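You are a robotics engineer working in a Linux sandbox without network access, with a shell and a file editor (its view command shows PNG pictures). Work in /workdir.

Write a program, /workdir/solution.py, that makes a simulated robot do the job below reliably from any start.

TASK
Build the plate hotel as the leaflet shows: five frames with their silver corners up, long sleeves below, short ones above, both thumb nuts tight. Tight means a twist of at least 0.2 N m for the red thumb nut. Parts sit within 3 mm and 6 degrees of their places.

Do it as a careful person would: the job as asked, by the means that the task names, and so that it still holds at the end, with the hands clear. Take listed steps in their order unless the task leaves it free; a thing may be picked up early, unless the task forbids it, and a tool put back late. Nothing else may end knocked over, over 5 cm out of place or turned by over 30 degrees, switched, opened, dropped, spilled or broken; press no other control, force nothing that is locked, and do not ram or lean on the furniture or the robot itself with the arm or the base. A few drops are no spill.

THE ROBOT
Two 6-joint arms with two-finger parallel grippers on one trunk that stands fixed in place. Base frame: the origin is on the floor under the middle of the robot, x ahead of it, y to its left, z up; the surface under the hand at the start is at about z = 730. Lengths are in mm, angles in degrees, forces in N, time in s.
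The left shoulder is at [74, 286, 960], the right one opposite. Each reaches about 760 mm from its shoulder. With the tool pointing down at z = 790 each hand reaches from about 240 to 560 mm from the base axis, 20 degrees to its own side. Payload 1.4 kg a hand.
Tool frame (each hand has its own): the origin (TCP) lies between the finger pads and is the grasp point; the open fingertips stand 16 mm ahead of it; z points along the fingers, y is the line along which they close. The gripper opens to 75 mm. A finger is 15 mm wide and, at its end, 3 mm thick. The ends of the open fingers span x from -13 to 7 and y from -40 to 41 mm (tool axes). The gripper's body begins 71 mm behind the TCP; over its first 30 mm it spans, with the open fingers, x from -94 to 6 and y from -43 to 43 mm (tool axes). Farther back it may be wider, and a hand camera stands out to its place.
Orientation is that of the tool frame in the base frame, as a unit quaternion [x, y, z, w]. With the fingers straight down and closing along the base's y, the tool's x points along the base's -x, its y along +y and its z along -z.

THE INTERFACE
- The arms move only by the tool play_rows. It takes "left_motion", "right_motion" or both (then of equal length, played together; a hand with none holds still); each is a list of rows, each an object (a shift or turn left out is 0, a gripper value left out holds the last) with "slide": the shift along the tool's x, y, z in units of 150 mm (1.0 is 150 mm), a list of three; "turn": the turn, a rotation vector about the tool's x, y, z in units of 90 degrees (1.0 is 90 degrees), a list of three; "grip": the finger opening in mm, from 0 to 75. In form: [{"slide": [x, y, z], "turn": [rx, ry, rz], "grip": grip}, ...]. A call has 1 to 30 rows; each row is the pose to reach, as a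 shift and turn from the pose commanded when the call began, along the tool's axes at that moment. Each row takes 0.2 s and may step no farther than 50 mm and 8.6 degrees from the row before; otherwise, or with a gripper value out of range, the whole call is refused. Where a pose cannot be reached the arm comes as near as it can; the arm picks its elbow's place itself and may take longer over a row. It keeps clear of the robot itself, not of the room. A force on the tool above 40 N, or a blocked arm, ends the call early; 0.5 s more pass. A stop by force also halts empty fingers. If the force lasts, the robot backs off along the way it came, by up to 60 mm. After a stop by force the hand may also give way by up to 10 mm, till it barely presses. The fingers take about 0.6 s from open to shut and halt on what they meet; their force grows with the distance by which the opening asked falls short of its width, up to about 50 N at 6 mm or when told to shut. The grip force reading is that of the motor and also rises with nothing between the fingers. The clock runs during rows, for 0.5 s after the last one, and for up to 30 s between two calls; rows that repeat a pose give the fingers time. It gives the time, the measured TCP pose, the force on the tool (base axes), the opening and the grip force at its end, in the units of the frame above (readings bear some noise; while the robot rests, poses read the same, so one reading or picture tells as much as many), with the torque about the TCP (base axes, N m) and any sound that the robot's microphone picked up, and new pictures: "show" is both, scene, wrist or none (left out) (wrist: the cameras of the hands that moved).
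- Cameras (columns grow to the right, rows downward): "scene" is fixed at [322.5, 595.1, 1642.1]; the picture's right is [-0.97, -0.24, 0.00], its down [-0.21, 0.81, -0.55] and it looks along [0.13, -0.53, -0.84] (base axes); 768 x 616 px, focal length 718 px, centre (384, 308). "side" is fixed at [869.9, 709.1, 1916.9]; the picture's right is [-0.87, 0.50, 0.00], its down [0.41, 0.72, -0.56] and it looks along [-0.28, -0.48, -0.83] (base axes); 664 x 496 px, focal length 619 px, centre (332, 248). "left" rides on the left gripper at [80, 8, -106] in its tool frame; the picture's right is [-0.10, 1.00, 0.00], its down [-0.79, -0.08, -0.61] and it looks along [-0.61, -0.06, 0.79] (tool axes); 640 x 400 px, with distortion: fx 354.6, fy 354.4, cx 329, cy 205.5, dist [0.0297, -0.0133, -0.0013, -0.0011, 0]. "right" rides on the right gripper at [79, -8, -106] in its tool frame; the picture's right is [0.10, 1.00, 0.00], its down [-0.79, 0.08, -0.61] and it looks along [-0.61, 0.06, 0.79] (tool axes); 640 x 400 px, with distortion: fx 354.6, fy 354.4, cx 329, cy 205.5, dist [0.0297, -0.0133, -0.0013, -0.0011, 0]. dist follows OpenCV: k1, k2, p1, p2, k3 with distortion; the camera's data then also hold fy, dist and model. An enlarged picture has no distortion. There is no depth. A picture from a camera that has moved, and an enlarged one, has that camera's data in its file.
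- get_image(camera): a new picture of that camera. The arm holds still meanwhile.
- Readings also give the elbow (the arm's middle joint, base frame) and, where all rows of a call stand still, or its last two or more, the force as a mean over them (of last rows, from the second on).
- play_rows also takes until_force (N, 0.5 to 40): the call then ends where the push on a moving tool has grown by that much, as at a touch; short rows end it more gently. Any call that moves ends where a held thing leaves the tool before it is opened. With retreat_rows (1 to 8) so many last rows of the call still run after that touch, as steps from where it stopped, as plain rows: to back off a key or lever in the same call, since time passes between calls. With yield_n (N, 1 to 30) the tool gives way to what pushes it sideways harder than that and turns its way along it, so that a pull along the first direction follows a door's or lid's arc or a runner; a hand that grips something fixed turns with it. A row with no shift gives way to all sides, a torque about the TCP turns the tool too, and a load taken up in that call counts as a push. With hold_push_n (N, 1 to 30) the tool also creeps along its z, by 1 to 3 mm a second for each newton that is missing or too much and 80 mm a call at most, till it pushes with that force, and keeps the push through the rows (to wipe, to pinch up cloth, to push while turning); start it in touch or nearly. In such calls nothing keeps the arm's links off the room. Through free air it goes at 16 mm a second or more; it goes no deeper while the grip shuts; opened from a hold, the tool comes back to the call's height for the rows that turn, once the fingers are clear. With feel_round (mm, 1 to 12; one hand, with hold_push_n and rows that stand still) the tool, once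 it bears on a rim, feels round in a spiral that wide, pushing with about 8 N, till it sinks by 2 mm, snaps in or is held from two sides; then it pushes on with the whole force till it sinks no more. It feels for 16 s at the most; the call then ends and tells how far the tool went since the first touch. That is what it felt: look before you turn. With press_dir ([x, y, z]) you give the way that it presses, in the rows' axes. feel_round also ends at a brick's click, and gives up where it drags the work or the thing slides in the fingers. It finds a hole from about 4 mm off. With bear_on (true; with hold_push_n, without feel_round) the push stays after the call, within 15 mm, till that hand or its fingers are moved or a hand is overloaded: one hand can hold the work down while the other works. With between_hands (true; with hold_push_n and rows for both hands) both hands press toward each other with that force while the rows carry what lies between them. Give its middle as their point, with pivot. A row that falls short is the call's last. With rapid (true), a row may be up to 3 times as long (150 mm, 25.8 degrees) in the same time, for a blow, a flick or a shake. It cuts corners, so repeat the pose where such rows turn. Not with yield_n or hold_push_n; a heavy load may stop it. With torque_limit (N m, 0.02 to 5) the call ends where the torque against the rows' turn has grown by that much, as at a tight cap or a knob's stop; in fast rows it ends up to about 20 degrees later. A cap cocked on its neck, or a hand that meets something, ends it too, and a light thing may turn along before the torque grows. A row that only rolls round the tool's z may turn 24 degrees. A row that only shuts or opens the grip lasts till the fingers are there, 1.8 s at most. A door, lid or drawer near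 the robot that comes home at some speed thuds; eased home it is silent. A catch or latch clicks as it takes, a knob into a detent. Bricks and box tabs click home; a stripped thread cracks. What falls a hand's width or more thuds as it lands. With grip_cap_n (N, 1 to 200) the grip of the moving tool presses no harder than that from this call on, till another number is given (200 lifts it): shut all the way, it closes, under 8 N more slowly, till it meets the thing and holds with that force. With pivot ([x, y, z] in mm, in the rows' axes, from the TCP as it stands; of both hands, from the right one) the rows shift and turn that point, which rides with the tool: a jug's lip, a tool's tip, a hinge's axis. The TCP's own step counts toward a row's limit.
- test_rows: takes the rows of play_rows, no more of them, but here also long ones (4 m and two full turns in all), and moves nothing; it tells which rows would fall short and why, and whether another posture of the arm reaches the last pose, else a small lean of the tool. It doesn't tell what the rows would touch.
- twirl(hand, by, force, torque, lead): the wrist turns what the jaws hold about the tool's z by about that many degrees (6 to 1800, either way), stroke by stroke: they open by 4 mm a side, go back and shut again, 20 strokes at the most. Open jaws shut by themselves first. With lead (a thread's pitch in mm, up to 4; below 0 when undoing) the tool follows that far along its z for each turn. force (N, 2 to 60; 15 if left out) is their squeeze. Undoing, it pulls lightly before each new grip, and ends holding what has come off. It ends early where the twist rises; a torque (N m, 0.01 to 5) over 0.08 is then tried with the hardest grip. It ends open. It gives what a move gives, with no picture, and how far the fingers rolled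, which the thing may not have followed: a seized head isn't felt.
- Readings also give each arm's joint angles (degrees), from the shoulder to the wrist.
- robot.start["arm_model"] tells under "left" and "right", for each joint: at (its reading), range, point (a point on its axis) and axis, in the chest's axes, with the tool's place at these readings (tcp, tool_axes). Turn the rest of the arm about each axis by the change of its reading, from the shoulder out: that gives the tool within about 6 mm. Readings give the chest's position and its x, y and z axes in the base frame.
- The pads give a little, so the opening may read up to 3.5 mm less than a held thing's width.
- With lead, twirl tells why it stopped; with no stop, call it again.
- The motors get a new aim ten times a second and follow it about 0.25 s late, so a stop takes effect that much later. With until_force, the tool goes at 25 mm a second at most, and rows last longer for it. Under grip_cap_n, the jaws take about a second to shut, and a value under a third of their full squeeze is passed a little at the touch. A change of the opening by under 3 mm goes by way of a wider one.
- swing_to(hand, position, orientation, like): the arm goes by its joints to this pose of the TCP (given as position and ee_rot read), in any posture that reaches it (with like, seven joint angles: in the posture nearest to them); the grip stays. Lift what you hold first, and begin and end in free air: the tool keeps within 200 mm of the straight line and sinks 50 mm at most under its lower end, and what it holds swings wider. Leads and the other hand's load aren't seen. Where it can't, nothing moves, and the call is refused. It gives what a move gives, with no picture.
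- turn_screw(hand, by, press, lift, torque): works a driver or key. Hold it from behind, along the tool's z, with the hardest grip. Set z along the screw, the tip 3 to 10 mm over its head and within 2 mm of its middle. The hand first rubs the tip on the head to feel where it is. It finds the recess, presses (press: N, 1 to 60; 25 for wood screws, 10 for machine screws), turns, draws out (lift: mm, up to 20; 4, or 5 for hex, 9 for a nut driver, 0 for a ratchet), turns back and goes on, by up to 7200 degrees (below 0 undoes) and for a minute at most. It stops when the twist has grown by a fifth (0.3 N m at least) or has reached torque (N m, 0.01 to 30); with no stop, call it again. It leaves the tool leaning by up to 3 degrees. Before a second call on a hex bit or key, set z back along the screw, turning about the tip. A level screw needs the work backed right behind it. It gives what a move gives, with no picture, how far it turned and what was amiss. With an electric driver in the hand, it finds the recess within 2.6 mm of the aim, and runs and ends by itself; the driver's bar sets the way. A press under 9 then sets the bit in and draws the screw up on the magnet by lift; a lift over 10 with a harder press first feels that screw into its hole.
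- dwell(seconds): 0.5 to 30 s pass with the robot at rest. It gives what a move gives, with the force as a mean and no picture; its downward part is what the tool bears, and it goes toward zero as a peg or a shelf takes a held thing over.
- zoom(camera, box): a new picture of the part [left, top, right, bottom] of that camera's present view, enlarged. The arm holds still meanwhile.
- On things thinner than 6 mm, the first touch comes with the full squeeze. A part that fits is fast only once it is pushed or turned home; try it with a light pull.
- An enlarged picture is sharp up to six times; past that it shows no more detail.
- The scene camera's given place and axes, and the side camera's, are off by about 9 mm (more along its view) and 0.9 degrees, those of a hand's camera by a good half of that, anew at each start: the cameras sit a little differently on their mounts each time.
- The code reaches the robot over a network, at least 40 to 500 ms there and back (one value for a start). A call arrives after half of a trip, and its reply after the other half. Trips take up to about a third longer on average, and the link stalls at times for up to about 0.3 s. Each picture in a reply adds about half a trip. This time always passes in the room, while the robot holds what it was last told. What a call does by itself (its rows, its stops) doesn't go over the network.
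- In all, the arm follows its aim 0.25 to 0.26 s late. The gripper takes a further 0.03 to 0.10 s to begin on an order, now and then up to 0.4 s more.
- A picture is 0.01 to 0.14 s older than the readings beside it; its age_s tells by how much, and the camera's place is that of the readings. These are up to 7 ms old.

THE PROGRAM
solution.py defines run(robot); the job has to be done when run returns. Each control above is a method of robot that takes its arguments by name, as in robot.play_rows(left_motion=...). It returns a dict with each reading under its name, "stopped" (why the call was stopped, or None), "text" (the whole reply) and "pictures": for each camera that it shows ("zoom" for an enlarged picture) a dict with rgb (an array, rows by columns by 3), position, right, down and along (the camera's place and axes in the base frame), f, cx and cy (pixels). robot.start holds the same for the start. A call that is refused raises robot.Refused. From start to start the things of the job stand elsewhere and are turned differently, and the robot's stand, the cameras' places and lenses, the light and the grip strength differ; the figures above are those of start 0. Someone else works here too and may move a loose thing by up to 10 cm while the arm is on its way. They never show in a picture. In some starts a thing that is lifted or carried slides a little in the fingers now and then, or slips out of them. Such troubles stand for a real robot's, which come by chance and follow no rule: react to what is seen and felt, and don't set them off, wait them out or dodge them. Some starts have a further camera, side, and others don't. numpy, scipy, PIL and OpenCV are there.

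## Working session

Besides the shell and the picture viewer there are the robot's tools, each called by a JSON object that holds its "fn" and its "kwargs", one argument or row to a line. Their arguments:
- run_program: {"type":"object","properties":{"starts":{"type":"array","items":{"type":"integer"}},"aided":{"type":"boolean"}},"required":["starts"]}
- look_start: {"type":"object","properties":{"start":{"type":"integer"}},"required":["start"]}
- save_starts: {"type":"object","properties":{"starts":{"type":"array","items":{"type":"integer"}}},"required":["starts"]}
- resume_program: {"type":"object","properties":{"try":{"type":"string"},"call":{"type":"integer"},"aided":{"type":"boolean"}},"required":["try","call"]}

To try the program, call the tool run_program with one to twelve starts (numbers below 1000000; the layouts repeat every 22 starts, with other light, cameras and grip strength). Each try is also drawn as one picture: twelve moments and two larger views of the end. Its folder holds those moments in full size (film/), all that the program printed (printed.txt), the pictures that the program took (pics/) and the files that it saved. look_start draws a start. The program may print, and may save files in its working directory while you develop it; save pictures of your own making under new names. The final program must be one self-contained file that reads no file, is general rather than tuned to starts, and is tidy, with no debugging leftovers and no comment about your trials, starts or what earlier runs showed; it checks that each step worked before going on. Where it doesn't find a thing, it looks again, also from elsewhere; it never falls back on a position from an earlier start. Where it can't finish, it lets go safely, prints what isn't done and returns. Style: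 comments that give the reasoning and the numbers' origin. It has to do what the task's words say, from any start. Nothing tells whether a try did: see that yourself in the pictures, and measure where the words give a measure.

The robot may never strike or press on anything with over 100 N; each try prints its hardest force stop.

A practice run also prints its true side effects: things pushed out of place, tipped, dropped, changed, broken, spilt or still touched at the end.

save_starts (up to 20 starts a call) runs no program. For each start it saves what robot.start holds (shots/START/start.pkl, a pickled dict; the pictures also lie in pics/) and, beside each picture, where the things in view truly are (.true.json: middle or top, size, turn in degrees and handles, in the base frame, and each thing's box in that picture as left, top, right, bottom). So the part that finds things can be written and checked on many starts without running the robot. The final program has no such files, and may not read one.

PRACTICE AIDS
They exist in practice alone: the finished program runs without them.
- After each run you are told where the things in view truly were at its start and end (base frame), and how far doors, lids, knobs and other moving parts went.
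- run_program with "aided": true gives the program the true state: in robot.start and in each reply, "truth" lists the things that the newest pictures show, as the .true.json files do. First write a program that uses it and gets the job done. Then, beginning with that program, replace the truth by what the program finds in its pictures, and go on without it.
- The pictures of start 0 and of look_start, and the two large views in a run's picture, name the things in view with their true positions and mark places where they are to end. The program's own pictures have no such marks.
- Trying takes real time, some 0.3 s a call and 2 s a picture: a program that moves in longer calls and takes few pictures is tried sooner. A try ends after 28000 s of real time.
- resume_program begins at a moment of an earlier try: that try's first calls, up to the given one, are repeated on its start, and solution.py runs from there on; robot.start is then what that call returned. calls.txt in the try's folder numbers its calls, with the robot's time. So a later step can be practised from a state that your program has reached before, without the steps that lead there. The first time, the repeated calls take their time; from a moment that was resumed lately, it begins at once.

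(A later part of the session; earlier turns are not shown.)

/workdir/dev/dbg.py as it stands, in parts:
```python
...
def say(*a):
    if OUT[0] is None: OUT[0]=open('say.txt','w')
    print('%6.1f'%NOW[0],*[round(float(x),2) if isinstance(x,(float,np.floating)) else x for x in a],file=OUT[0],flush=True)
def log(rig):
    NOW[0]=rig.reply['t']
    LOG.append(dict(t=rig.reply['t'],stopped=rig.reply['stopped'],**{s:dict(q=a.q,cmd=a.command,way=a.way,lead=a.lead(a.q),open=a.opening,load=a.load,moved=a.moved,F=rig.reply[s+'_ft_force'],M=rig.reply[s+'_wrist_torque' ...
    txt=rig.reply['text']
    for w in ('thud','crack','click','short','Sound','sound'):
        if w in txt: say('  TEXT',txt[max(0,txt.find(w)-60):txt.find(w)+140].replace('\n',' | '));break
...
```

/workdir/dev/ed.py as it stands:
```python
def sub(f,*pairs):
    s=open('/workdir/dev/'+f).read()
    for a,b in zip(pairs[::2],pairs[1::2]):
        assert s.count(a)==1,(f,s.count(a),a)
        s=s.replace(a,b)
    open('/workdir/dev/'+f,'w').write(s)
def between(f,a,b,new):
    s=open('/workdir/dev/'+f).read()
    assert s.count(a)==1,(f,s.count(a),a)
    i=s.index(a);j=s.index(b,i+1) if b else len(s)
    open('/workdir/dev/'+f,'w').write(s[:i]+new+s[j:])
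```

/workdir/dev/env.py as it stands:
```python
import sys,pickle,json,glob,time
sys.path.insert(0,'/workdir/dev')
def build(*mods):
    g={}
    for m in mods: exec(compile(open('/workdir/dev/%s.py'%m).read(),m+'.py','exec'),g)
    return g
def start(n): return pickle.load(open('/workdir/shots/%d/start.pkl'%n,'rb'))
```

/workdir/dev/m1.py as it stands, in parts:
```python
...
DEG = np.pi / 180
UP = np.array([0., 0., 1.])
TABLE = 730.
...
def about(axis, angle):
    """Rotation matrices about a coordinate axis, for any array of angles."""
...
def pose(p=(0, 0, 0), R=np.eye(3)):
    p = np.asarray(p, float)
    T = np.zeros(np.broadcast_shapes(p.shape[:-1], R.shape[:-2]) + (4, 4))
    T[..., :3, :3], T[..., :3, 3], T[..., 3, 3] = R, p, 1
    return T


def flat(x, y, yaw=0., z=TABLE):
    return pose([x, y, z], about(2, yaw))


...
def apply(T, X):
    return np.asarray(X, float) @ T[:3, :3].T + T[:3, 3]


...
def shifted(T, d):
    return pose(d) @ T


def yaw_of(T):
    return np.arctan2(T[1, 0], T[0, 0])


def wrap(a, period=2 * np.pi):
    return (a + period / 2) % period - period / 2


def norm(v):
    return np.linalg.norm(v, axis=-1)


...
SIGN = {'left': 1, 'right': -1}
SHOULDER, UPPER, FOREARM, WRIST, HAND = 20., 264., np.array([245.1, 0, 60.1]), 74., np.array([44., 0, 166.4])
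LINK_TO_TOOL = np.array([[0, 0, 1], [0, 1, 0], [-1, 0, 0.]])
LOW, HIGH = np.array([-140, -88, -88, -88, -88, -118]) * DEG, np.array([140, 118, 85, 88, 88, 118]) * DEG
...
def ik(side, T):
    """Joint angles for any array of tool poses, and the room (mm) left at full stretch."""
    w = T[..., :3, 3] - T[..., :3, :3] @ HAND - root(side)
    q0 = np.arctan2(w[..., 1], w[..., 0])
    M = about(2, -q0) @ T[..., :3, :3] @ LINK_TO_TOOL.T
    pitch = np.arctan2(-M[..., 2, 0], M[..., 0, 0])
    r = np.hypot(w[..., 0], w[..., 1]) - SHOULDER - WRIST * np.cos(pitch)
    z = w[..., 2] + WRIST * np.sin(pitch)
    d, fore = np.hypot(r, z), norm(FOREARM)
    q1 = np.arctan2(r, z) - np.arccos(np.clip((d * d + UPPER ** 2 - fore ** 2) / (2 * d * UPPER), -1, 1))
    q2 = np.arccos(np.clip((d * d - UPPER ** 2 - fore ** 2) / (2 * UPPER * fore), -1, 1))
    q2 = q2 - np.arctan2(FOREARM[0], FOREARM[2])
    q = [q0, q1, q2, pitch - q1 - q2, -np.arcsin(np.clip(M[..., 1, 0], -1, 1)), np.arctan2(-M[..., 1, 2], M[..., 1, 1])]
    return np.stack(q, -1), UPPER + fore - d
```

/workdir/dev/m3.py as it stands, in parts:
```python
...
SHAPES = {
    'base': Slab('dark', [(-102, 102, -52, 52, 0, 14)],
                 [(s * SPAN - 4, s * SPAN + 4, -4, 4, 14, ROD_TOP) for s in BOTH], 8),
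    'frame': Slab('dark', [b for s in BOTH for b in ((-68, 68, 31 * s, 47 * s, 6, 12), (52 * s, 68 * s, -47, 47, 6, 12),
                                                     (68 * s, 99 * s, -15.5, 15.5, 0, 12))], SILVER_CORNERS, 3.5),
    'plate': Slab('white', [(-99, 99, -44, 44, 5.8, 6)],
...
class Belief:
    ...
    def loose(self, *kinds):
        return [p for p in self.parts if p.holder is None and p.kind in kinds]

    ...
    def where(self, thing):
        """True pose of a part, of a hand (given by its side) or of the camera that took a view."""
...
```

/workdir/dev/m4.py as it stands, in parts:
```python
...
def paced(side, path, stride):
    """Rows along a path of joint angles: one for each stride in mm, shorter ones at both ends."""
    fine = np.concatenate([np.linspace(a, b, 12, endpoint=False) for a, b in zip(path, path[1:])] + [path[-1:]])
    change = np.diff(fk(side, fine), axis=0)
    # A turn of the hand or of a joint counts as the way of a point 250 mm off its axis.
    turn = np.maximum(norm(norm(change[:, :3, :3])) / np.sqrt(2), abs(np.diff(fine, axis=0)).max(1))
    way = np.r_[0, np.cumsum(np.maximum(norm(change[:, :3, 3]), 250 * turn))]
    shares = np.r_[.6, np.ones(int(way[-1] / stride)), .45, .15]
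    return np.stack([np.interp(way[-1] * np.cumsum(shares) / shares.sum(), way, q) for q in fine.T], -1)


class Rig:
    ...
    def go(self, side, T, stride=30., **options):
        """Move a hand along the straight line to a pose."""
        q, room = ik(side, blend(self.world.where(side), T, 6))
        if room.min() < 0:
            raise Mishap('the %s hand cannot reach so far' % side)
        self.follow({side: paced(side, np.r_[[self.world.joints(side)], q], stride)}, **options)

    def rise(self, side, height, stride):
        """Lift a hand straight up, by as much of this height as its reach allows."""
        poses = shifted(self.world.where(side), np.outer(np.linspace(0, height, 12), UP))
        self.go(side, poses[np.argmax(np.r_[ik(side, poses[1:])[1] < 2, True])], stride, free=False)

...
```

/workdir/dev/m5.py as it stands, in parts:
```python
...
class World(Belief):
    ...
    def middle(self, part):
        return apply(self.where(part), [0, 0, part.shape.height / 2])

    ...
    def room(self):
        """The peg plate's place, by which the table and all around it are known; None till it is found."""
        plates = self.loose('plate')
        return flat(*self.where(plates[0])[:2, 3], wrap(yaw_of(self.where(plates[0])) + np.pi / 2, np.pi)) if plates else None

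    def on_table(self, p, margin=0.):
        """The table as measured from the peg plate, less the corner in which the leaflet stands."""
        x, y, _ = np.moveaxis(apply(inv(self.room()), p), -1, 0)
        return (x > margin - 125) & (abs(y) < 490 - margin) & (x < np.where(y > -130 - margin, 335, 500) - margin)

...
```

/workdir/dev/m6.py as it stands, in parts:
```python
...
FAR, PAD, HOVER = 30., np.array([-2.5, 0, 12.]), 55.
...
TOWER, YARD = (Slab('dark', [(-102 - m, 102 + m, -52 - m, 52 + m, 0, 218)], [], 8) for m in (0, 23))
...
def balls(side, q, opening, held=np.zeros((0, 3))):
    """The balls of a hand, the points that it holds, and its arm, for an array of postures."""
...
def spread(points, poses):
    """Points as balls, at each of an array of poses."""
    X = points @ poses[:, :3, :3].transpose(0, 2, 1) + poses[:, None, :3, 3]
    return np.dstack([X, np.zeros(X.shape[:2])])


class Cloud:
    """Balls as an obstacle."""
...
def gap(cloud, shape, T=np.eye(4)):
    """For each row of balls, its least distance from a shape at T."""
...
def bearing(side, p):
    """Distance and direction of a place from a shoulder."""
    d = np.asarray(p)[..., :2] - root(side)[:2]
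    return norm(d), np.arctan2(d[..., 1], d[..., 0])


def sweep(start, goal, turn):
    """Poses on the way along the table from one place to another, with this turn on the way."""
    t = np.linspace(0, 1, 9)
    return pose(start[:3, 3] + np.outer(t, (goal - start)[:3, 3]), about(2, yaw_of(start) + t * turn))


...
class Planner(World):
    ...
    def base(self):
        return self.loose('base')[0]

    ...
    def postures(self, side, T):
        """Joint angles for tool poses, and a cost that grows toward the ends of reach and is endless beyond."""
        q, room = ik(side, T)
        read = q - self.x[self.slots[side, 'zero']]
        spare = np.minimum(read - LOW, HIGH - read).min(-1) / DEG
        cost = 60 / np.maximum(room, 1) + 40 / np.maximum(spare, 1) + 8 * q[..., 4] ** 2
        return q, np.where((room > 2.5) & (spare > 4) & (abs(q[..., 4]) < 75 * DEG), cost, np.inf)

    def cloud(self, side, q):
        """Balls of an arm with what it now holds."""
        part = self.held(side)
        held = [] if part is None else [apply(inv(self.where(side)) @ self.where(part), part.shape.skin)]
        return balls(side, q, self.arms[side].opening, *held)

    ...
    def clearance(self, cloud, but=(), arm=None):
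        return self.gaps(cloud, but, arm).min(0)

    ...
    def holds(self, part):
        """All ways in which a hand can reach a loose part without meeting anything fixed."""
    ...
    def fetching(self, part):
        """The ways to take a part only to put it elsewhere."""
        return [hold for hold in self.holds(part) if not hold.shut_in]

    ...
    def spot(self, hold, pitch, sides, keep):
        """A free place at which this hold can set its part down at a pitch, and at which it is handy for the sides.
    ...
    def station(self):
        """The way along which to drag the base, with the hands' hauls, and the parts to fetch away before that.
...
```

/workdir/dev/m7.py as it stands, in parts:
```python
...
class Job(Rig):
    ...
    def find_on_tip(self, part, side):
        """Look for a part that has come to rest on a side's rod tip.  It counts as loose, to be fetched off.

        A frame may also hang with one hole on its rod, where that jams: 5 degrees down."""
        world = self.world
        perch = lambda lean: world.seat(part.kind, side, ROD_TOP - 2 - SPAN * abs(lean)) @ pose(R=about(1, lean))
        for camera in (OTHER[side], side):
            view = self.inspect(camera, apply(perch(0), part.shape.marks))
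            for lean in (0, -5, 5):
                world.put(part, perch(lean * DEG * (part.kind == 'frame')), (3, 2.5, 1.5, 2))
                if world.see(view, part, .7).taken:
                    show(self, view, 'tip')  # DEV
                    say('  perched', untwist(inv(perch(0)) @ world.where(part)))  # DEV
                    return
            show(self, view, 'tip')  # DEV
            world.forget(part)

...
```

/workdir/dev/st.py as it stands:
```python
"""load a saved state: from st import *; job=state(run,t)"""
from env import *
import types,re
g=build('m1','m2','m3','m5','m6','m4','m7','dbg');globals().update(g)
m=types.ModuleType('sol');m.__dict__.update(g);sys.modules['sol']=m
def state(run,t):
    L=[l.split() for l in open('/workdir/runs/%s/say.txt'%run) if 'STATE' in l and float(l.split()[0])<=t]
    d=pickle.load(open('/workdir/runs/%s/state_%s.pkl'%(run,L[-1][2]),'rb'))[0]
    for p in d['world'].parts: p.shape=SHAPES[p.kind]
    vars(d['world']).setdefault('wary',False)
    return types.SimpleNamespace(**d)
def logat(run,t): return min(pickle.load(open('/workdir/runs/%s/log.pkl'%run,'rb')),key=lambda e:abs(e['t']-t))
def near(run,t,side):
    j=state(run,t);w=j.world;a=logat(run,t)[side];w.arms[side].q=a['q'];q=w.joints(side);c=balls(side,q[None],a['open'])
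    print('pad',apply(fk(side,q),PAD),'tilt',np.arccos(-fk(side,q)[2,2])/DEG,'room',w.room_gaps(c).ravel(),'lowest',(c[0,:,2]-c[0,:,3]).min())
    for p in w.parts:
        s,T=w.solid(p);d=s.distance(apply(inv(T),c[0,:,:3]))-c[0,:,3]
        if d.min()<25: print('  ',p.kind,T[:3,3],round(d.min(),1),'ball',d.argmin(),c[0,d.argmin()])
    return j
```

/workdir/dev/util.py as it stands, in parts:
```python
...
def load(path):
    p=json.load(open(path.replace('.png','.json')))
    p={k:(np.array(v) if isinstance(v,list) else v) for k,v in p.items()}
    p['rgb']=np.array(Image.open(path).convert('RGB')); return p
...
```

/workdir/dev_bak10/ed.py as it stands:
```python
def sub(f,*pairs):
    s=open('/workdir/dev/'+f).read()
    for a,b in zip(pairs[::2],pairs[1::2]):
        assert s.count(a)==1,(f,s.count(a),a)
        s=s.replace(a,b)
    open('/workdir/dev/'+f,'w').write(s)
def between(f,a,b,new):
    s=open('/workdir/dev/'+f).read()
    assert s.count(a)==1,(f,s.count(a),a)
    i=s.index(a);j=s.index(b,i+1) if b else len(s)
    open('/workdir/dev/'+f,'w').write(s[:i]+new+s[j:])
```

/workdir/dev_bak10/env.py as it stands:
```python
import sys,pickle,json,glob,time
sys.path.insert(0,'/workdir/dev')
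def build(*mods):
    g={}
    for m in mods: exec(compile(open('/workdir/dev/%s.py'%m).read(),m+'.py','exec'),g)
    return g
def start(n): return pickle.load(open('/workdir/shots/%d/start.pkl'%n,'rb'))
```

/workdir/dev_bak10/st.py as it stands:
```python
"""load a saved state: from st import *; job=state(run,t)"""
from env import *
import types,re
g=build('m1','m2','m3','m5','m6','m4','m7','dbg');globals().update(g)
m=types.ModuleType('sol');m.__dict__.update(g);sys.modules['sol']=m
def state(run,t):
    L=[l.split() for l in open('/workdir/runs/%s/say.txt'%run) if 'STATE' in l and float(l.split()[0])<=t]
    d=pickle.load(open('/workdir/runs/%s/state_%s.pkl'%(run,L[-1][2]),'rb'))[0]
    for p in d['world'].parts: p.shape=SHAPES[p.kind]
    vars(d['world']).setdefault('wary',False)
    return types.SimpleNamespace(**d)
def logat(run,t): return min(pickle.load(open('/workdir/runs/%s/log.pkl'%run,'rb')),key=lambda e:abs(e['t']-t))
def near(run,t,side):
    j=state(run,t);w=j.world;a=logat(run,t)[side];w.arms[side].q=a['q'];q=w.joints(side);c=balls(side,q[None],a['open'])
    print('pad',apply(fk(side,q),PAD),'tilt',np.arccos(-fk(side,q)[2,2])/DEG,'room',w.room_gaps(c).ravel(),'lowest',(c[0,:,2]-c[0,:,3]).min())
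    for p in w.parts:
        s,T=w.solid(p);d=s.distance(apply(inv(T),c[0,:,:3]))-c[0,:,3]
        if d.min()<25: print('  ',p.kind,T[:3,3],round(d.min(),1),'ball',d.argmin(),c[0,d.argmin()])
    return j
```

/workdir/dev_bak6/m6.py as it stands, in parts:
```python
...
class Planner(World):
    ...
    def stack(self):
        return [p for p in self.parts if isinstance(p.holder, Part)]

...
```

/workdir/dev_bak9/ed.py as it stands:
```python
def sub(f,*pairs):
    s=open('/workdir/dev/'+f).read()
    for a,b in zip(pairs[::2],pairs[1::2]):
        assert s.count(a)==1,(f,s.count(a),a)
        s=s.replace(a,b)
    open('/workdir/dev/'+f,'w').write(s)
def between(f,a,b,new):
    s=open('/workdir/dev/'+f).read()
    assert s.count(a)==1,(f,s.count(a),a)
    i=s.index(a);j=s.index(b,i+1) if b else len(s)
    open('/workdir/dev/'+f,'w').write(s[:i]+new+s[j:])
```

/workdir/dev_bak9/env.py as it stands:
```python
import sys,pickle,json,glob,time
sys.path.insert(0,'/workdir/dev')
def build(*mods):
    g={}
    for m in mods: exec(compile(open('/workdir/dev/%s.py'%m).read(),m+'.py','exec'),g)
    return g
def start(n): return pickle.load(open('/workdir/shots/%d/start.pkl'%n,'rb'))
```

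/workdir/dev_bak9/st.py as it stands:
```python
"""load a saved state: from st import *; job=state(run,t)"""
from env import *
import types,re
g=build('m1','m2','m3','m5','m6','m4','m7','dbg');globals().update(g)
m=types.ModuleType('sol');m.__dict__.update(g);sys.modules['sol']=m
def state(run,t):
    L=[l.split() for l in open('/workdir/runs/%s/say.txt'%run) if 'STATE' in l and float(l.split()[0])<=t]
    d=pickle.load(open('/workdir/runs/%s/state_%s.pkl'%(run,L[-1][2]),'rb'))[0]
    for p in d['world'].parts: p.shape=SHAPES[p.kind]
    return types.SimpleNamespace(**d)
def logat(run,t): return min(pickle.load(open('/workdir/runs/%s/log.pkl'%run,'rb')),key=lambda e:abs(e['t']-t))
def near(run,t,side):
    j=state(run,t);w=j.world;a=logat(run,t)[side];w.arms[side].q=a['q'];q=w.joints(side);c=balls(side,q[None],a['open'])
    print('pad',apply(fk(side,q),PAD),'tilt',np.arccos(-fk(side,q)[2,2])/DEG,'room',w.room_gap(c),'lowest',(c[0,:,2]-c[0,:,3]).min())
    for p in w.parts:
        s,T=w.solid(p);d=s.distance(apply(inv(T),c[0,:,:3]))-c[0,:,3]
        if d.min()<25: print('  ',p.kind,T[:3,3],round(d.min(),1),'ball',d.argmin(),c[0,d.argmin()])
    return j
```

```bash
cd /workdir/dev; export OMP_NUM_THREADS=1
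grep -v "trim" ../runs/025_start32/say.txt | sed -n '/INJECT/,$p' | cut -c1-210 | grep -v "pic .*\(obs\|rod\| left  \| right  \|scene\|side\)" | head -90
python3 - <<'EOF'
import pickle,glob,numpy as np
Q=[]
for f in glob.glob('/workdir/runs/022_*/log.pkl'):
    for e in pickle.load(open(f,'rb')):
        for s in('left','right'): Q.append(e[s]['q']*57.3)
Q=np.unique(np.round(Q),axis=0);print(len(Q),[(a,(abs(Q[:,4])>a).mean().round(3)) for a in(40,50,60,65,70)],[(a,(Q[:,2]<-76+a).mean().round(3)) for a in (15,20,25,30,40)])
EOF
```

```text
  92.3 INJECTED
  92.3 MISHAP injected drop
  92.3 STATE 49 0 False
 101.7 STATE 54 0 True
 115.6     pic 27 right confirm ba0.89/0.64 fr!0.11/0.96 |base [1.33 7.08 0.05 0.76]
 115.6   found at 14.05 14 False
 119.9     pic 28 left confirm ba0.83/0.59 fr!0.00/0.94 |base [1.53 5.3  0.05 1.17]
 119.9   found at 14.05 14 False
 124.5     pic 29 right tip fr!0.29/0.98 fr!0.23/1.00 fr!0.37/0.98 |base [1.53 5.3  0.05 1.17]
 128.3     pic 30 left tip fr!0.28/0.98 fr!0.20/0.98 fr!0.67/0.92 |base [1.53 5.3  0.05 1.17]
 219.1 STATE 129 0 True
 219.1 station 0 [568.72   3.17] 89.88 54.0 best 54.0 stay 54.0 []
 219.1 take frame left [514.03 275.39 729.99] cost 6.26 tilt 39.98 width 47 pitch 0 thread 65.0
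 235.1   way up frame 0.92 0.72
 242.7   shut 46.0 59.9
 267.9   left 4.93 moved 4.69
 281.1   left 6.95 moved 1.7
 293.8   left 7.6 moved 2.1
 307.3   left 7.19 moved 6.55
 325.3   left 4.62 moved 3.71
 336.5   left 3.59 moved 2.17
 344.9   left 4.47 moved 1.72
 355.4   left 3.44 moved 1.94
 372.9   left 4.45 moved 1.45
 382.2   left 5.37 moved 2.27
 393.9   left 5.42 moved 2.09
 404.8   left 5.67 moved 0.43
 422.8   left 4.91 moved 4.27
 433.1   left 5.7 moved 1.28
 445.1   left 5.35 moved 2.96
 453.9   left 5.38 moved 3.3
 455.4 MISHAP the frame does not go on its rod
 455.4 STATE 271 0 False
 477.7 STATE 281 0 True
 491.4     pic 148 right confirm ba0.87/0.62 fr!0.00/0.91 |base [1.58 7.6  0.15 1.17]
 491.4   found at 14.15 14 False
 495.5     pic 149 left confirm ba0.81/0.54 fr0.62/0.95 |base [0.8  3.75 0.15 1.46]
 495.5   found at 5.96 14 True
 499.7     pic 150 right tip fr!0.26/0.90 fr!0.21/0.95 fr0.91/0.92 |base [0.94 3.89 0.15 1.15]
 499.7   perched [ 0.38 -4.63 -9.63  0.05  0.17  0.05]
 499.7 STATE 294 0 True
 499.7 station 0 [568.55   2.12] 90.33 76.34 best 76.34 stay 76.34 [('frame', array([574.,   3.]), 4.0)]
 499.7 fetch to [380. 220. 730.] 90.0 0
 499.7 take frame left [573.94   2.94 932.43] cost 3.76 tilt 37.81 width 47 pitch 0 thread 65.0
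 512.8   way up frame 0.85 0.71
 520.3   shut 46.0 60.4
 537.0 STATE 313 0 True
 537.0 station 0 [566.81   4.12] 90.76 55.1 best 55.1 stay 55.1 []
 537.0 take frame right [ 498.94 -350.3   730.09] cost 6.39 tilt 40.0 width 47 pitch 0 thread 65.0
 550.8   way up frame 0.89 0.7
 558.1   shut 46.0 59.8
 577.7   left 1.72 moved 2.4
 584.1   left 1.47 moved 0.63
 590.4   left 0.99 moved 1.01
 592.5    sank [ 1.98  1.91  1.09  1.27  1.87 -1.97] [ 0.02  2.67  0.46  0.14  0.2  -0.04]
 595.3    sank [ -0.03   1.62 -14.35  -0.98   1.55 -18.56] [ 0.18  1.73  0.71  2.24 -0.37 -0.09]
 595.3    sank [ -0.03   1.62 -14.35  -0.98   1.55 -18.56] [ 0.18  1.73  0.71  2.24 -0.37 -0.09]
 595.3    sank [ -0.03   1.62 -14.35  -0.98   1.55 -18.56] [ 0.18  1.73  0.71  2.24 -0.37 -0.09]
 595.3   sunk [ -0.03   1.62 -14.35  -0.98   1.55 -18.56] [ 0.18  1.73  0.71  2.24 -0.37 -0.09]
 598.4   down to 112.52 seat 14 114.44 [ 0.06 -0.22  0.69 -0.4   0.43 -0.15]
 599.6   TEXT  [[1.0, 0.0, 0.0], [0.0, 1.0, 0.0], [0.0, 0.0, 1.0]] | heard: thud
 604.9     pic 170 left confirm ba0.84/0.63 fr0.81/0.87 |base [0.86 4.23 0.16 0.28]
 604.9   found at 13.34 14 True
 604.9 STATE 357 1 True
 604.9 END cpu 85.0
5639 [(40, np.float64(0.128)), (50, np.float64(0.02)), (60, np.float64(0.0)), (65, np.float64(0.0)), (70, np.float64(0.0))] [(15, np.float64(0.005)), (20, np.float64(0.043)), (25, np.float64(0.095)), (30, np.float64(0.121)), (40, np.float64(0.179))]
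```

```bash
cd /workdir/dev; export OMP_NUM_THREADS=1; cat > c6.py <<'EOF'
from st import *
j=state('025_start48',106);w=j.world
for p in w.parts: print(p.kind,w.middle(p).round(),round(yaw_of(w.where(p))/DEG))
P=lambda k,x,y:min(w.loose(k),key=lambda p:norm(w.middle(p)[:2]-[x,y]))
way,hauls,ch=w.station()
s=P('long',761,-66);H=w.fetching(s)
for h in H[:8]: print(h.side,round(h.cost),h.grasp.use,h.grasp.tilt/DEG,[(b.kind,w.middle(b)[:2].round()) for b in h.blockers])
f=H[0].blockers[0];keep=[(YARD,T) for T in way[::2]]+[(Cloud(H[0].cloud),np.eye(4))]
H2=w.fetching(f)
for h in H2[:8]: print(h.side,round(h.cost),h.grasp.use,h.grasp.tilt/DEG,[(b.kind,w.middle(b)[:2].round()) for b in h.blockers],w.spot(h,0,SIGN,keep) is not None,w.spot(h,0,SIGN,keep[:-1]) is not None)
EOF
python3 c6.py
```

```text
plate [469. -16. 733.] 91
frame [682. 251. 736.] 90
frame [566. 262. 736.] 89
frame [432. 284. 736.] 98
frame [ 483. -380.  736.] -135
long [388.  96. 750.] 0
long [439. -85. 756.] 0
long [ 460. -150.  750.] 0
long [761. -66. 750.] 0
short [ 469. -271.  742.] 0
short [379. -24. 742.] 45
short [701.  11. 741.] 0
base [611.   6. 737.] 95
nut [ 419. -326.  738.] 0
nut [ 523. -452.  738.] 0
short [ 397. -278.  742.] 0
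right 75 fetch 57.80349407069134 []Traceback (most recent call last):
  File "/workdir/dev/c6.py", line 8, in <module>
    f=H[0].blockers[0];keep=[(YARD,T) for T in way[::2]]+[(Cloud(H[0].cloud),np.eye(4))]
      ~~~~~~~~~~~~~^^^
IndexError: list index out of range
```

```bash
cd /workdir/dev; export OMP_NUM_THREADS=1; python3 - <<'EOF'
from ed import *
sub('st.py',"def state(run,t):\n    L=[l.split() for l in open('/workdir/runs/%s/say.txt'%run) if 'STATE' in l and float(l.split()[0])<=t]","def state(run,t,call=None):\n    L=[l.split() for l in open('/workdir/runs/%s/say.txt'%run) if 'STATE' in l and float(l.split()[0])<=t] if call is None else [[0,0,call]]",
"vars(d['world']).setdefault('wary',False)","vars(d['world']).setdefault('wary',False);vars(d['world']).setdefault('mirages',[])")
EOF
sed -i "s/state('025_start48',106)/state('025_start48',106,61)/" c6.py; python3 c6.py | tail -14
```

```text
short [701.  11. 741.] 0
base [611.   5. 737.] 95
nut [ 419. -326.  738.] 0
nut [ 523. -452.  738.] 0
short [ 397. -278.  742.] 0
right 187 fetch 57.80349407069134 [('frame', array([ 769., -276.]))]
right 24 fetch 50.0 [] False False
right 24 fetch 45.0 [] False False
right 31 tow 49.00000000000001 [] False False
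right 36 tow 52.5 [] False False
right 37 tow 49.00000000000001 [] False False
right 40 tow 49.00000000000001 [] False False
right 42 tow 52.5 [] False False
right 43 fetch 50.0 [] False False
```

```bash
cd /workdir/dev; export OMP_NUM_THREADS=1; python3 - <<'EOF'
from ed import *
sub('m1.py',"LINK_TO_TOOL = ","STRAIGHT = -np.arctan2(FOREARM[0], FOREARM[2])\nLINK_TO_TOOL = ",
"    q2 = q2 - np.arctan2(FOREARM[0], FOREARM[2])\n","",
"    q2 = np.arccos(np.clip((d * d - UPPER ** 2 - fore ** 2) / (2 * UPPER * fore), -1, 1))\n","    q2 = STRAIGHT + np.arccos(np.clip((d * d - UPPER ** 2 - fore ** 2) / (2 * UPPER * fore), -1, 1))\n")
sub('m4.py',"""    way = np.r_[0, np.cumsum(np.maximum(norm(change[:, :3, 3]), 250 * turn))]
""","""    # Near full stretch the readings trail the elbow, by 0.3 s at a bend of 20 degrees and as 1 / bend^2 beyond.
    # A hand would dip by centimetres unnoticed, so the elbow is slowed till it trails by under a degree.
    stretch = 12 * stride * abs(np.diff(1 / np.maximum(fine[:, 2] - STRAIGHT, .2)))
    way = np.r_[0, np.cumsum(np.max([norm(change[:, :3, 3]), 250 * turn, stretch], 0))]
""","        if room.min() < 0:\n","        if room[-1] < 3:\n","ik(side, poses[1:])[1] < 2,","ik(side, poses[1:])[1] < 6,")
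sub('m6.py',"cost = 60 / np.maximum(room, 1)","cost = 150 / np.maximum(room, 1)","(room > 2.5) & (spare > 4) & (abs(q[..., 4]) < 75 * DEG)","(room > 7) & (spare > 4) & (abs(q[..., 4]) < 65 * DEG)")
sub('m7.py',"for lean in (0, -5, 5):","for lean in (0, -4, 4, -8, 8):","where that jams: 5 degrees down.","where that jams: 5 to 10 degrees down.")
EOF
cat >> c6.py <<'EOF'
h=H2[0];part=f;side='right'
grid = np.stack(np.meshgrid(np.arange(220, 740, 20.), np.arange(-480, 481, 20.), TABLE + 6), -1).reshape(-1, 3)
poses = pose(grid[w.on_table(grid, 25), None], about(2, np.arange(24) * 15 * DEG)).reshape(-1, 4, 4) @ pose(-6*UP)
q, cost = w.postures(side, poses @ h.grasp.held);cost+=w.postures(side, pose(HOVER * UP) @ poses @ h.grasp.held)[1] / 4
poses,q=poses[np.isfinite(cost)],q[np.isfinite(cost)];print(len(poses))
skin = spread(part.shape.skin, poses)
for kk in (keep,keep[:-1],[(TOWER,T) for T in way[::2]]+keep[-1:],keep[-1:]):
    others = kk + [(p.shape, w.where(p)) for p in w.parts if p.holder is None and p is not part]
    free = np.min([gap(skin, *other) for other in others], 0)
    for m in (14,7):
        ok=(free>m)&w.on_table(skin[..., :3], 15).all(1);cl=w.clearance(balls(side, q[ok], h.grasp.opening), but=[part]) > .5
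        print(m,ok.sum(),cl.sum(),sorted(set((int(T[0,3]),int(T[1,3])) for T in poses[ok][cl]))[::3][:14])
EOF
python3 c6.py | tail -18; python3 reach.py 2>&1 | tail -30
```

```text
plate [469. -16. 733.] 91
frame [682. 250. 736.] 90
frame [566. 262. 736.] 89
frame [ 769. -276.  736.] 163
frame [432. 283. 736.] 98
frame [ 483. -380.  736.] -135
long [388.  96. 750.] 0
long [439. -86. 756.] 0
long [ 460. -151.  750.] 0
long [761. -67. 750.] 0
short [ 469. -271.  742.] 0
short [379. -24. 742.] 45
short [701.  11. 741.] 0
base [611.   5. 737.] 95
nut [ 419. -326.  738.] 0
nut [ 523. -452.  738.] 0
short [ 397. -278.  742.] 0
frame [(0, 791), (10, 789), (20, 784), (30, 777), (40, 763), (50, 745), (60, 744), (70, 735), (80, 721), (90, 707), (100, 721), (110, 735), (120, 744), (130, 745), (140, 763), (150, 777), (160, 784), (170, 789)]
long 755.859375 short 722.4609375 nut 694.3359375
lying [(0, 708), (15, 703), (30, 684), (45, 652), (60, 606), (75, 547), (90, 520), (105, 547), (120, 606), (135, 652), (150, 684), (165, 703)]
0
1 frame(756,-170 r708 rel120) 35
2 short(678,59 r663 rel98) 59
3
4 long(751,-75 r726 rel58) 29 short(692,3 r698 rel146) 24
5
6
7 frame(775,-189 r723 rel37) 44 short(690,31 r685 rel138) 37
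8 frame(768,-211 r713 rel61) 28
9
10
11
12
13
14 frame(748,-245 r690 rel133) 58
15 frame(764,-141 r721 rel8) 67
16
17
18
19 frame(745,-332 r685 rel60) 57
20 long(689,-20 r688 rel112) 67 frame(720,-284 r660 rel84) 55
21Traceback (most recent call last):
  File "/workdir/dev/c6.py", line 8, in <module>
    f=H[0].blockers[0];keep=[(YARD,T) for T in way[::2]]+[(Cloud(H[0].cloud),np.eye(4))]
      ~^^^
IndexError: list index out of range
```

```bash
cd /workdir/dev; export OMP_NUM_THREADS=1; grep -n "stretch\|room > \|150 /" m4.py m6.py | head; cat > c6.py <<'EOF'
from st import *
j=state('025_start48',106,61);w=j.world
P=lambda k,x,y:min(w.loose(k),key=lambda p:norm(w.middle(p)[:2]-[x,y]))
way,hauls,ch=w.station()
s=P('long',761,-66);print(bearing('right',w.middle(s)),[w.x[w.slots[k,'zero']]/DEG for k in SIGN])
for h in w.holds(s)[:12]: print(h.side,round(h.cost),h.grasp.use,round(h.grasp.tilt/DEG),'az',round(yaw_of(h.stance)/DEG),'room',ik(h.side,h.pose)[1].round(1),ik(h.side,shifted(h.pose,HOVER*UP))[1].round(1),h.shut_in,gap(h.cloud[None],SHAPES['base'],w.where(w.base())),[(b.kind,w.middle(b)[:2].round()) for b in h.blockers])
f=P('frame',769,-276);keep=[(YARD,T) for T in way[::2]];print('site',w.site[:2,3])
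H2=w.fetching(f)
for h in H2[:5]: print(h.side,round(h.cost),h.grasp.use,h.grasp.tilt/DEG,[(b.kind,w.middle(b)[:2].round()) for b in h.blockers],w.spot(h,0,SIGN,keep) is not None)
h=H2[0];part=f;side='right'
grid = np.stack(np.meshgrid(np.arange(220, 740, 20.), np.arange(-480, 481, 20.), TABLE + 6), -1).reshape(-1, 3)
poses = pose(grid[w.on_table(grid, 25), None], about(2, np.arange(24) * 15 * DEG)).reshape(-1, 4, 4) @ pose(-6*UP)
q, cost = w.postures(side, poses @ h.grasp.held);cost+=w.postures(side, pose(HOVER * UP) @ poses @ h.grasp.held)[1] / 4
poses,q=poses[np.isfinite(cost)],q[np.isfinite(cost)];print(len(poses))
skin = spread(part.shape.skin, poses)
for kk in (keep,[(TOWER,T) for T in way[::2]],[]):
    others = kk + [(p.shape, w.where(p)) for p in w.parts if p.holder is None and p is not part]
    free = np.min([gap(skin, *other) for other in others], 0)
    for m in (14,7):
        ok=(free>m)&w.on_table(skin[..., :3], 15).all(1);cl=w.clearance(balls(side, q[ok], h.grasp.opening), but=[part]) > .5
        print(m,ok.sum(),cl.sum(),sorted(set((int(T[0,3]),int(T[1,3])) for T in poses[ok][cl]))[::3][:14])
EOF
python3 c6.py; cat say.txt | tail -1
```

```text
m4.py:11:    # Near full stretch the readings trail the elbow, by 0.3 s at a bend of 20 degrees and as 1 / bend^2 beyond.
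m4.py:13:    stretch = 12 * stride * abs(np.diff(1 / np.maximum(fine[:, 2] - STRAIGHT, .2)))
m4.py:14:    way = np.r_[0, np.cumsum(np.max([norm(change[:, :3, 3]), 250 * turn, stretch], 0))]
m6.py:222:        cost = 150 / np.maximum(room, 1) + 40 / np.maximum(spare, 1) + 8 * q[..., 4] ** 2
m6.py:223:        return q, np.where((room > 7) & (spare > 4) & (abs(q[..., 4]) < 65 * DEG), cost, np.inf)
m6.py:341:        # Within 20 mm of full stretch the elbow's friction makes the hand rise or sink by a nut's height.
(738.9308559193652, 0.32135351520226807) [array([ 1.62, -1.06, -0.06, -0.48,  1.6 , -1.83]), array([ 1.36, -1.92,  1.01, -3.6 ,  1.85,  0.09])]
right 77 fetch 59 az 33 room 9.1 11.8 True [2.68] []
right 79 fetch 58 az 33 room 15.8 19.8 True [-1.72] []
right 80 fetch 58 az 18 room 13.1 17.2 True [-34.81] []
right 81 fetch 59 az 18 room 8.1 10.9 True [-27.76] []
right 82 fetch 58 az 33 room 24.0 30.4 True [-5.93] []
right 83 fetch 58 az 18 room 20.0 26.5 True [-40.] []
right 96 fetch 58 az 48 room 13.1 19.0 True [1.43] []
site [578.71  60.  ]
right 27 fetch 50.0 [] True
right 30 fetch 45.0 [] True
right 32 tow 49.00000000000001 [] True
right 37 tow 52.5 [] True
right 39 tow 49.00000000000001 [] True
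5562
14 390 194 [(560, -220), (580, -220), (600, -240), (620, -280), (620, -220), (640, -360), (640, -300), (640, -240), (660, -380), (660, -320), (660, -260), (660, -200), (680, -360), (680, -300)]
7 458 224 [(540, -200), (560, -200), (580, -240), (580, -180), (600, -240), (600, -180), (620, -280), (620, -220), (640, -380), (640, -320), (640, -260), (640, -200), (660, -360), (660, -300)]
14 457 222 [(560, -220), (580, -220), (600, -260), (600, -200), (620, -260), (620, -200), (640, -360), (640, -300), (640, -240), (640, -180), (660, -340), (660, -280), (660, -220), (660, -160)]
7 536 258 [(540, -200), (560, -200), (580, -240), (580, -180), (600, -260), (600, -200), (620, -320), (620, -260), (620, -200), (640, -380), (640, -320), (640, -260), (640, -200), (660, -380)]
14 457 222 [(560, -220), (580, -220), (600, -260), (600, -200), (620, -260), (620, -200), (640, -360), (640, -300), (640, -240), (640, -180), (660, -340), (660, -280), (660, -220), (660, -160)]
7 536 258 [(540, -200), (560, -200), (580, -240), (580, -180), (600, -260), (600, -200), (620, -320), (620, -260), (620, -200), (640, -380), (640, -320), (640, -260), (640, -200), (660, -380)]
   0.0 station 20 [578.71  60.  ] 90.0 1425.32 best 1425.32 stay 2211.56 [('frame', array([566., 262.]), 7.0), ('short', array([701.,  11.]), inf)]
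```

View /workdir/runs/025_start48/film.png

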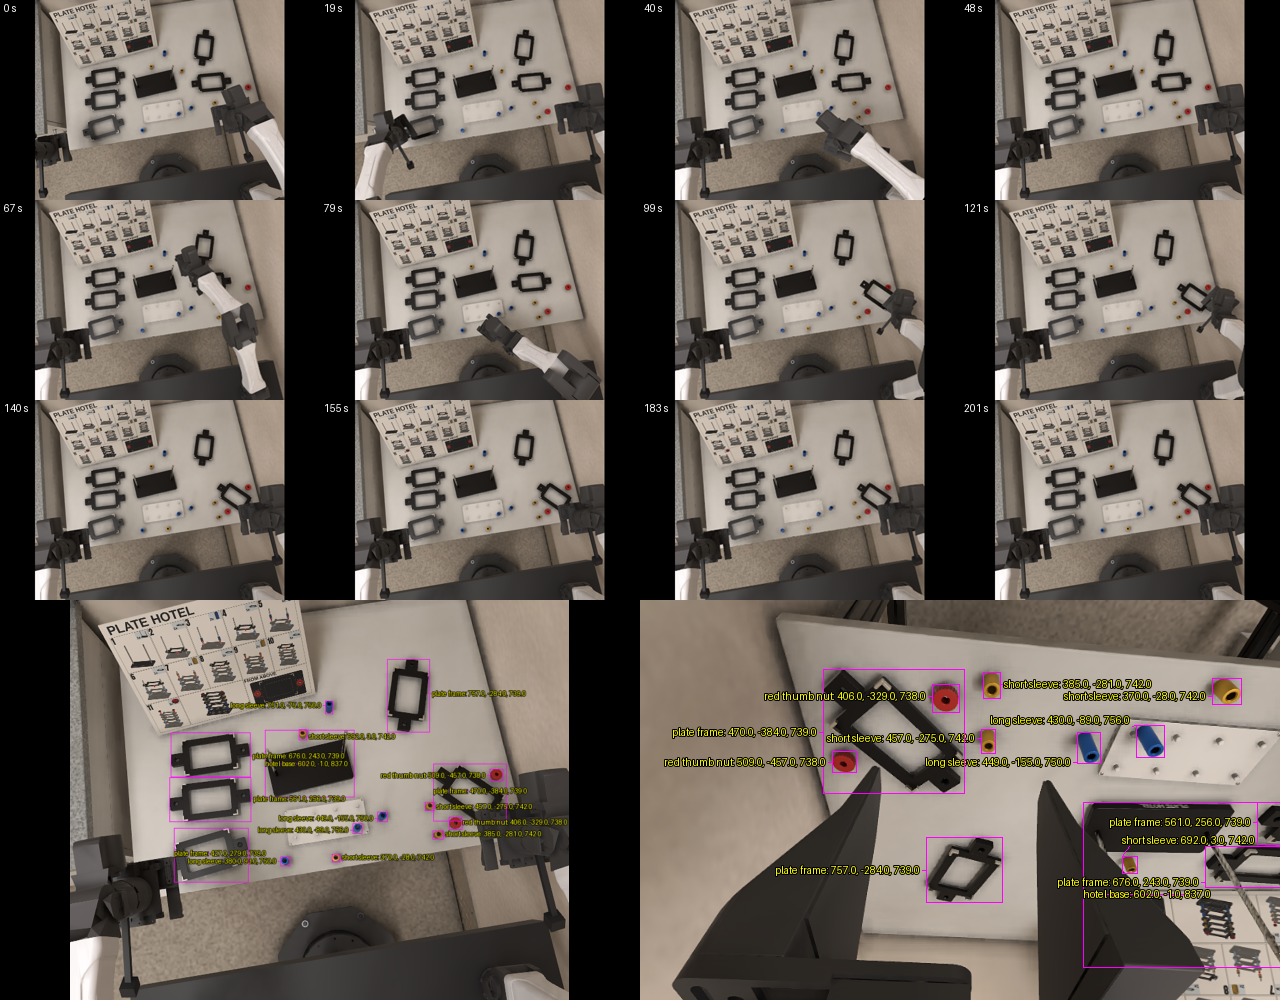

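```bash
cd /workdir/dev; export OMP_NUM_THREADS=1; cat > c7.py <<'EOF'
from st import *
j=state('025_start48',44,26);w=j.world
P=lambda k,x,y:min(w.loose(k),key=lambda p:norm(w.middle(p)[:2]-[x,y]))
print(w.where(w.base())[:2,3],w.room()[:2,3])
for s in (P('long',761,-66),P('short',701,11)):
    H=w.holds(s);cloud=np.array([h.cloud for h in H]);print(s.kind,len(H),[(h.side[0],round(h.cost),round(h.grasp.tilt/DEG),round(yaw_of(h.stance)/DEG)) for h in H])
    for x in (110,145,180):
      for yaw in (72,90,108):
        print(x,yaw,[int(gap(cloud,TOWER,flat(w.room()[0,3]+x,y,yaw*DEG)).max()) for y in range(-180,181,30)])
start=w.where(w.base())
for y in (90,120,150,180):
  for x in (110,145):
    for yaw in (72,90,108):
        T=flat(w.room()[0,3]+x,y,yaw*DEG);way=sweep(start,T,wrap(yaw_of(T)-yaw_of(start),np.pi))
        h=w.hauls(way,[p for p in w.loose('frame','long','short','nut') if p is not s])
        print(x,y,yaw,h and [(k.pad[2],round(k.tilt/DEG)) for k in h],[round(bearing(sd,r)[0]) for sd,r in zip(SIGN,sorted(apply(T,[(84,0,0),(-84,0,0)]),key=lambda p:-p[1]))])
EOF
python3 c7.py; python3 dry.py 4
```

```text
[611.11   4.99] [468.94 -16.3 ]
long 7 [('r', 77, 59, 33), ('r', 79, 58, 33), ('r', 80, 58, 18), ('r', 82, 59, 18), ('r', 83, 58, 33), ('r', 83, 58, 18), ('r', 97, 58, 48)]
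110 72 [-40, -40, -42, -42, -28, -10, 14, 24, 30, 30, 30, 30, 30]
110 90 [-42, -42, -42, -42, -32, -15, -6, 7, 15, 30, 30, 30, 30]
110 108 [-42, -42, -42, -40, -34, -19, -15, -3, 24, 30, 30, 30, 30]
145 72 [-40, -40, -40, -40, -36, -24, -18, -1, 11, 30, 30, 30, 30]
145 90 [-40, -40, -40, -40, -40, -37, -19, -14, 12, 30, 30, 30, 30]
145 108 [-40, -40, -40, -40, -39, -30, -19, -10, 13, 30, 30, 30, 30]
180 72 [-36, -40, -40, -40, -40, -37, -19, -15, 1, 30, 30, 30, 30]
180 90 [-38, -40, -40, -40, -40, -37, -19, -14, 12, 30, 30, 30, 30]
180 108 [-37, -40, -40, -40, -40, -37, -19, -18, 3, 30, 30, 30, 30]
short 14 [('l', 53, 54, -24), ('l', 60, 55, -24), ('l', 62, 55, -39), ('l', 62, 54, -9), ('l', 62, 54, -39), ('l', 65, 55, -24), ('l', 65, 55, -39), ('r', 66, 55, 26), ('r', 67, 55, 26), ('l', 68, 55, -9), ('r', 68, 55, 41), ('l', 70, 55, -9), ('r', 70, 55, 41), ('l', 186, 55, -54)]
110 72 [30, 30, 22, -6, -19, -24, -37, -40, -23, -3, 11, 23, 30]
110 90 [30, 30, 17, -4, -19, -32, -37, -40, -37, -19, -15, 6, 30]
110 108 [30, 30, 30, 9, -4, -15, -36, -40, -30, -19, -10, 17, 30]
145 72 [30, 30, 11, -14, -19, -34, -40, -40, -38, -22, -19, -3, 24]
145 90 [30, 30, 12, -14, -19, -36, -40, -40, -37, -19, -17, 5, 30]
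145 108 [30, 30, 8, -14, -19, -37, -37, -40, -37, -19, -16, 6, 30]
180 72 [30, 30, 1, -14, -19, -34, -40, -40, -37, -19, -16, 5, 30]
180 90 [30, 30, 12, -14, -19, -36, -40, -40, -37, -19, -17, 5, 30]
180 108 [30, 30, 4, -14, -19, -36, -40, -37, -31, -21, -18, -4, 24]
110 90 72 [(90.0, 58), (90.0, 64)] [560, 582]
110 90 90 [(90.0, 58), (90.0, 64)] [534, 602]
110 90 108 [(90.0, 58), (90.0, 64)] [510, 627]
145 90 72 [(90.0, 64), (90.0, 64)] [594, 612]
145 90 90 [(90.0, 58), (90.0, 64)] [568, 633]
145 90 108 [(90.0, 58), (90.0, 64)] [544, 658]
110 120 72 [(90.0, 58), (90.0, 64)] [554, 599]
110 120 90 [(90.0, 58), (90.0, 64)] [528, 618]
110 120 108 [(90.0, 58), (90.0, 64)] [503, 642]
145 120 72 [(90.0, 58), (90.0, 64)] [588, 628]
145 120 90 [(90.0, 58), (90.0, 64)] [562, 648]
145 120 108 [(90.0, 58), (90.0, 64)] [537, 672]
110 150 72 [(90.0, 58), (90.0, 64)] [549, 616]
110 150 90 [(90.0, 58), (90.0, 64)] [523, 635]
110 150 108 [(90.0, 58), (90.0, 64)] [498, 659]
145 150 72 [(90.0, 58), (90.0, 64)] [584, 645]
145 150 90 [(90.0, 58), (90.0, 64)] [558, 664]
145 150 108 [(90.0, 58), (90.0, 64)] [533, 688]
110 180 72 [(90.0, 58), (90.0, 64)] [546, 635]
110 180 90 [(90.0, 58), (90.0, 64)] [520, 653]
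110 180 108 [(90.0, 58), (90.0, 64)] [495, 676]
145 180 72 [(90.0, 58), (90.0, 64)] [581, 662]
145 180 90 [(90.0, 58), (90.0, 64)] [555, 681]
145 180 108 [(90.0, 58), (90.0, 64)] [530, 705]
4 OK  1420s cpu39 (Lf40) BASE570,120,-72@90,90 (Rs54) BASE570,0,-89@90,90 Lf40 Ll38 Rl38 Rf40 Rl38 (Rl64) Ll38 Lf40 Rs38 Ls38 Lf45 Rs38 Ls50 (Rf45) Rf40 Rn38 (Rn38) Ln38
```

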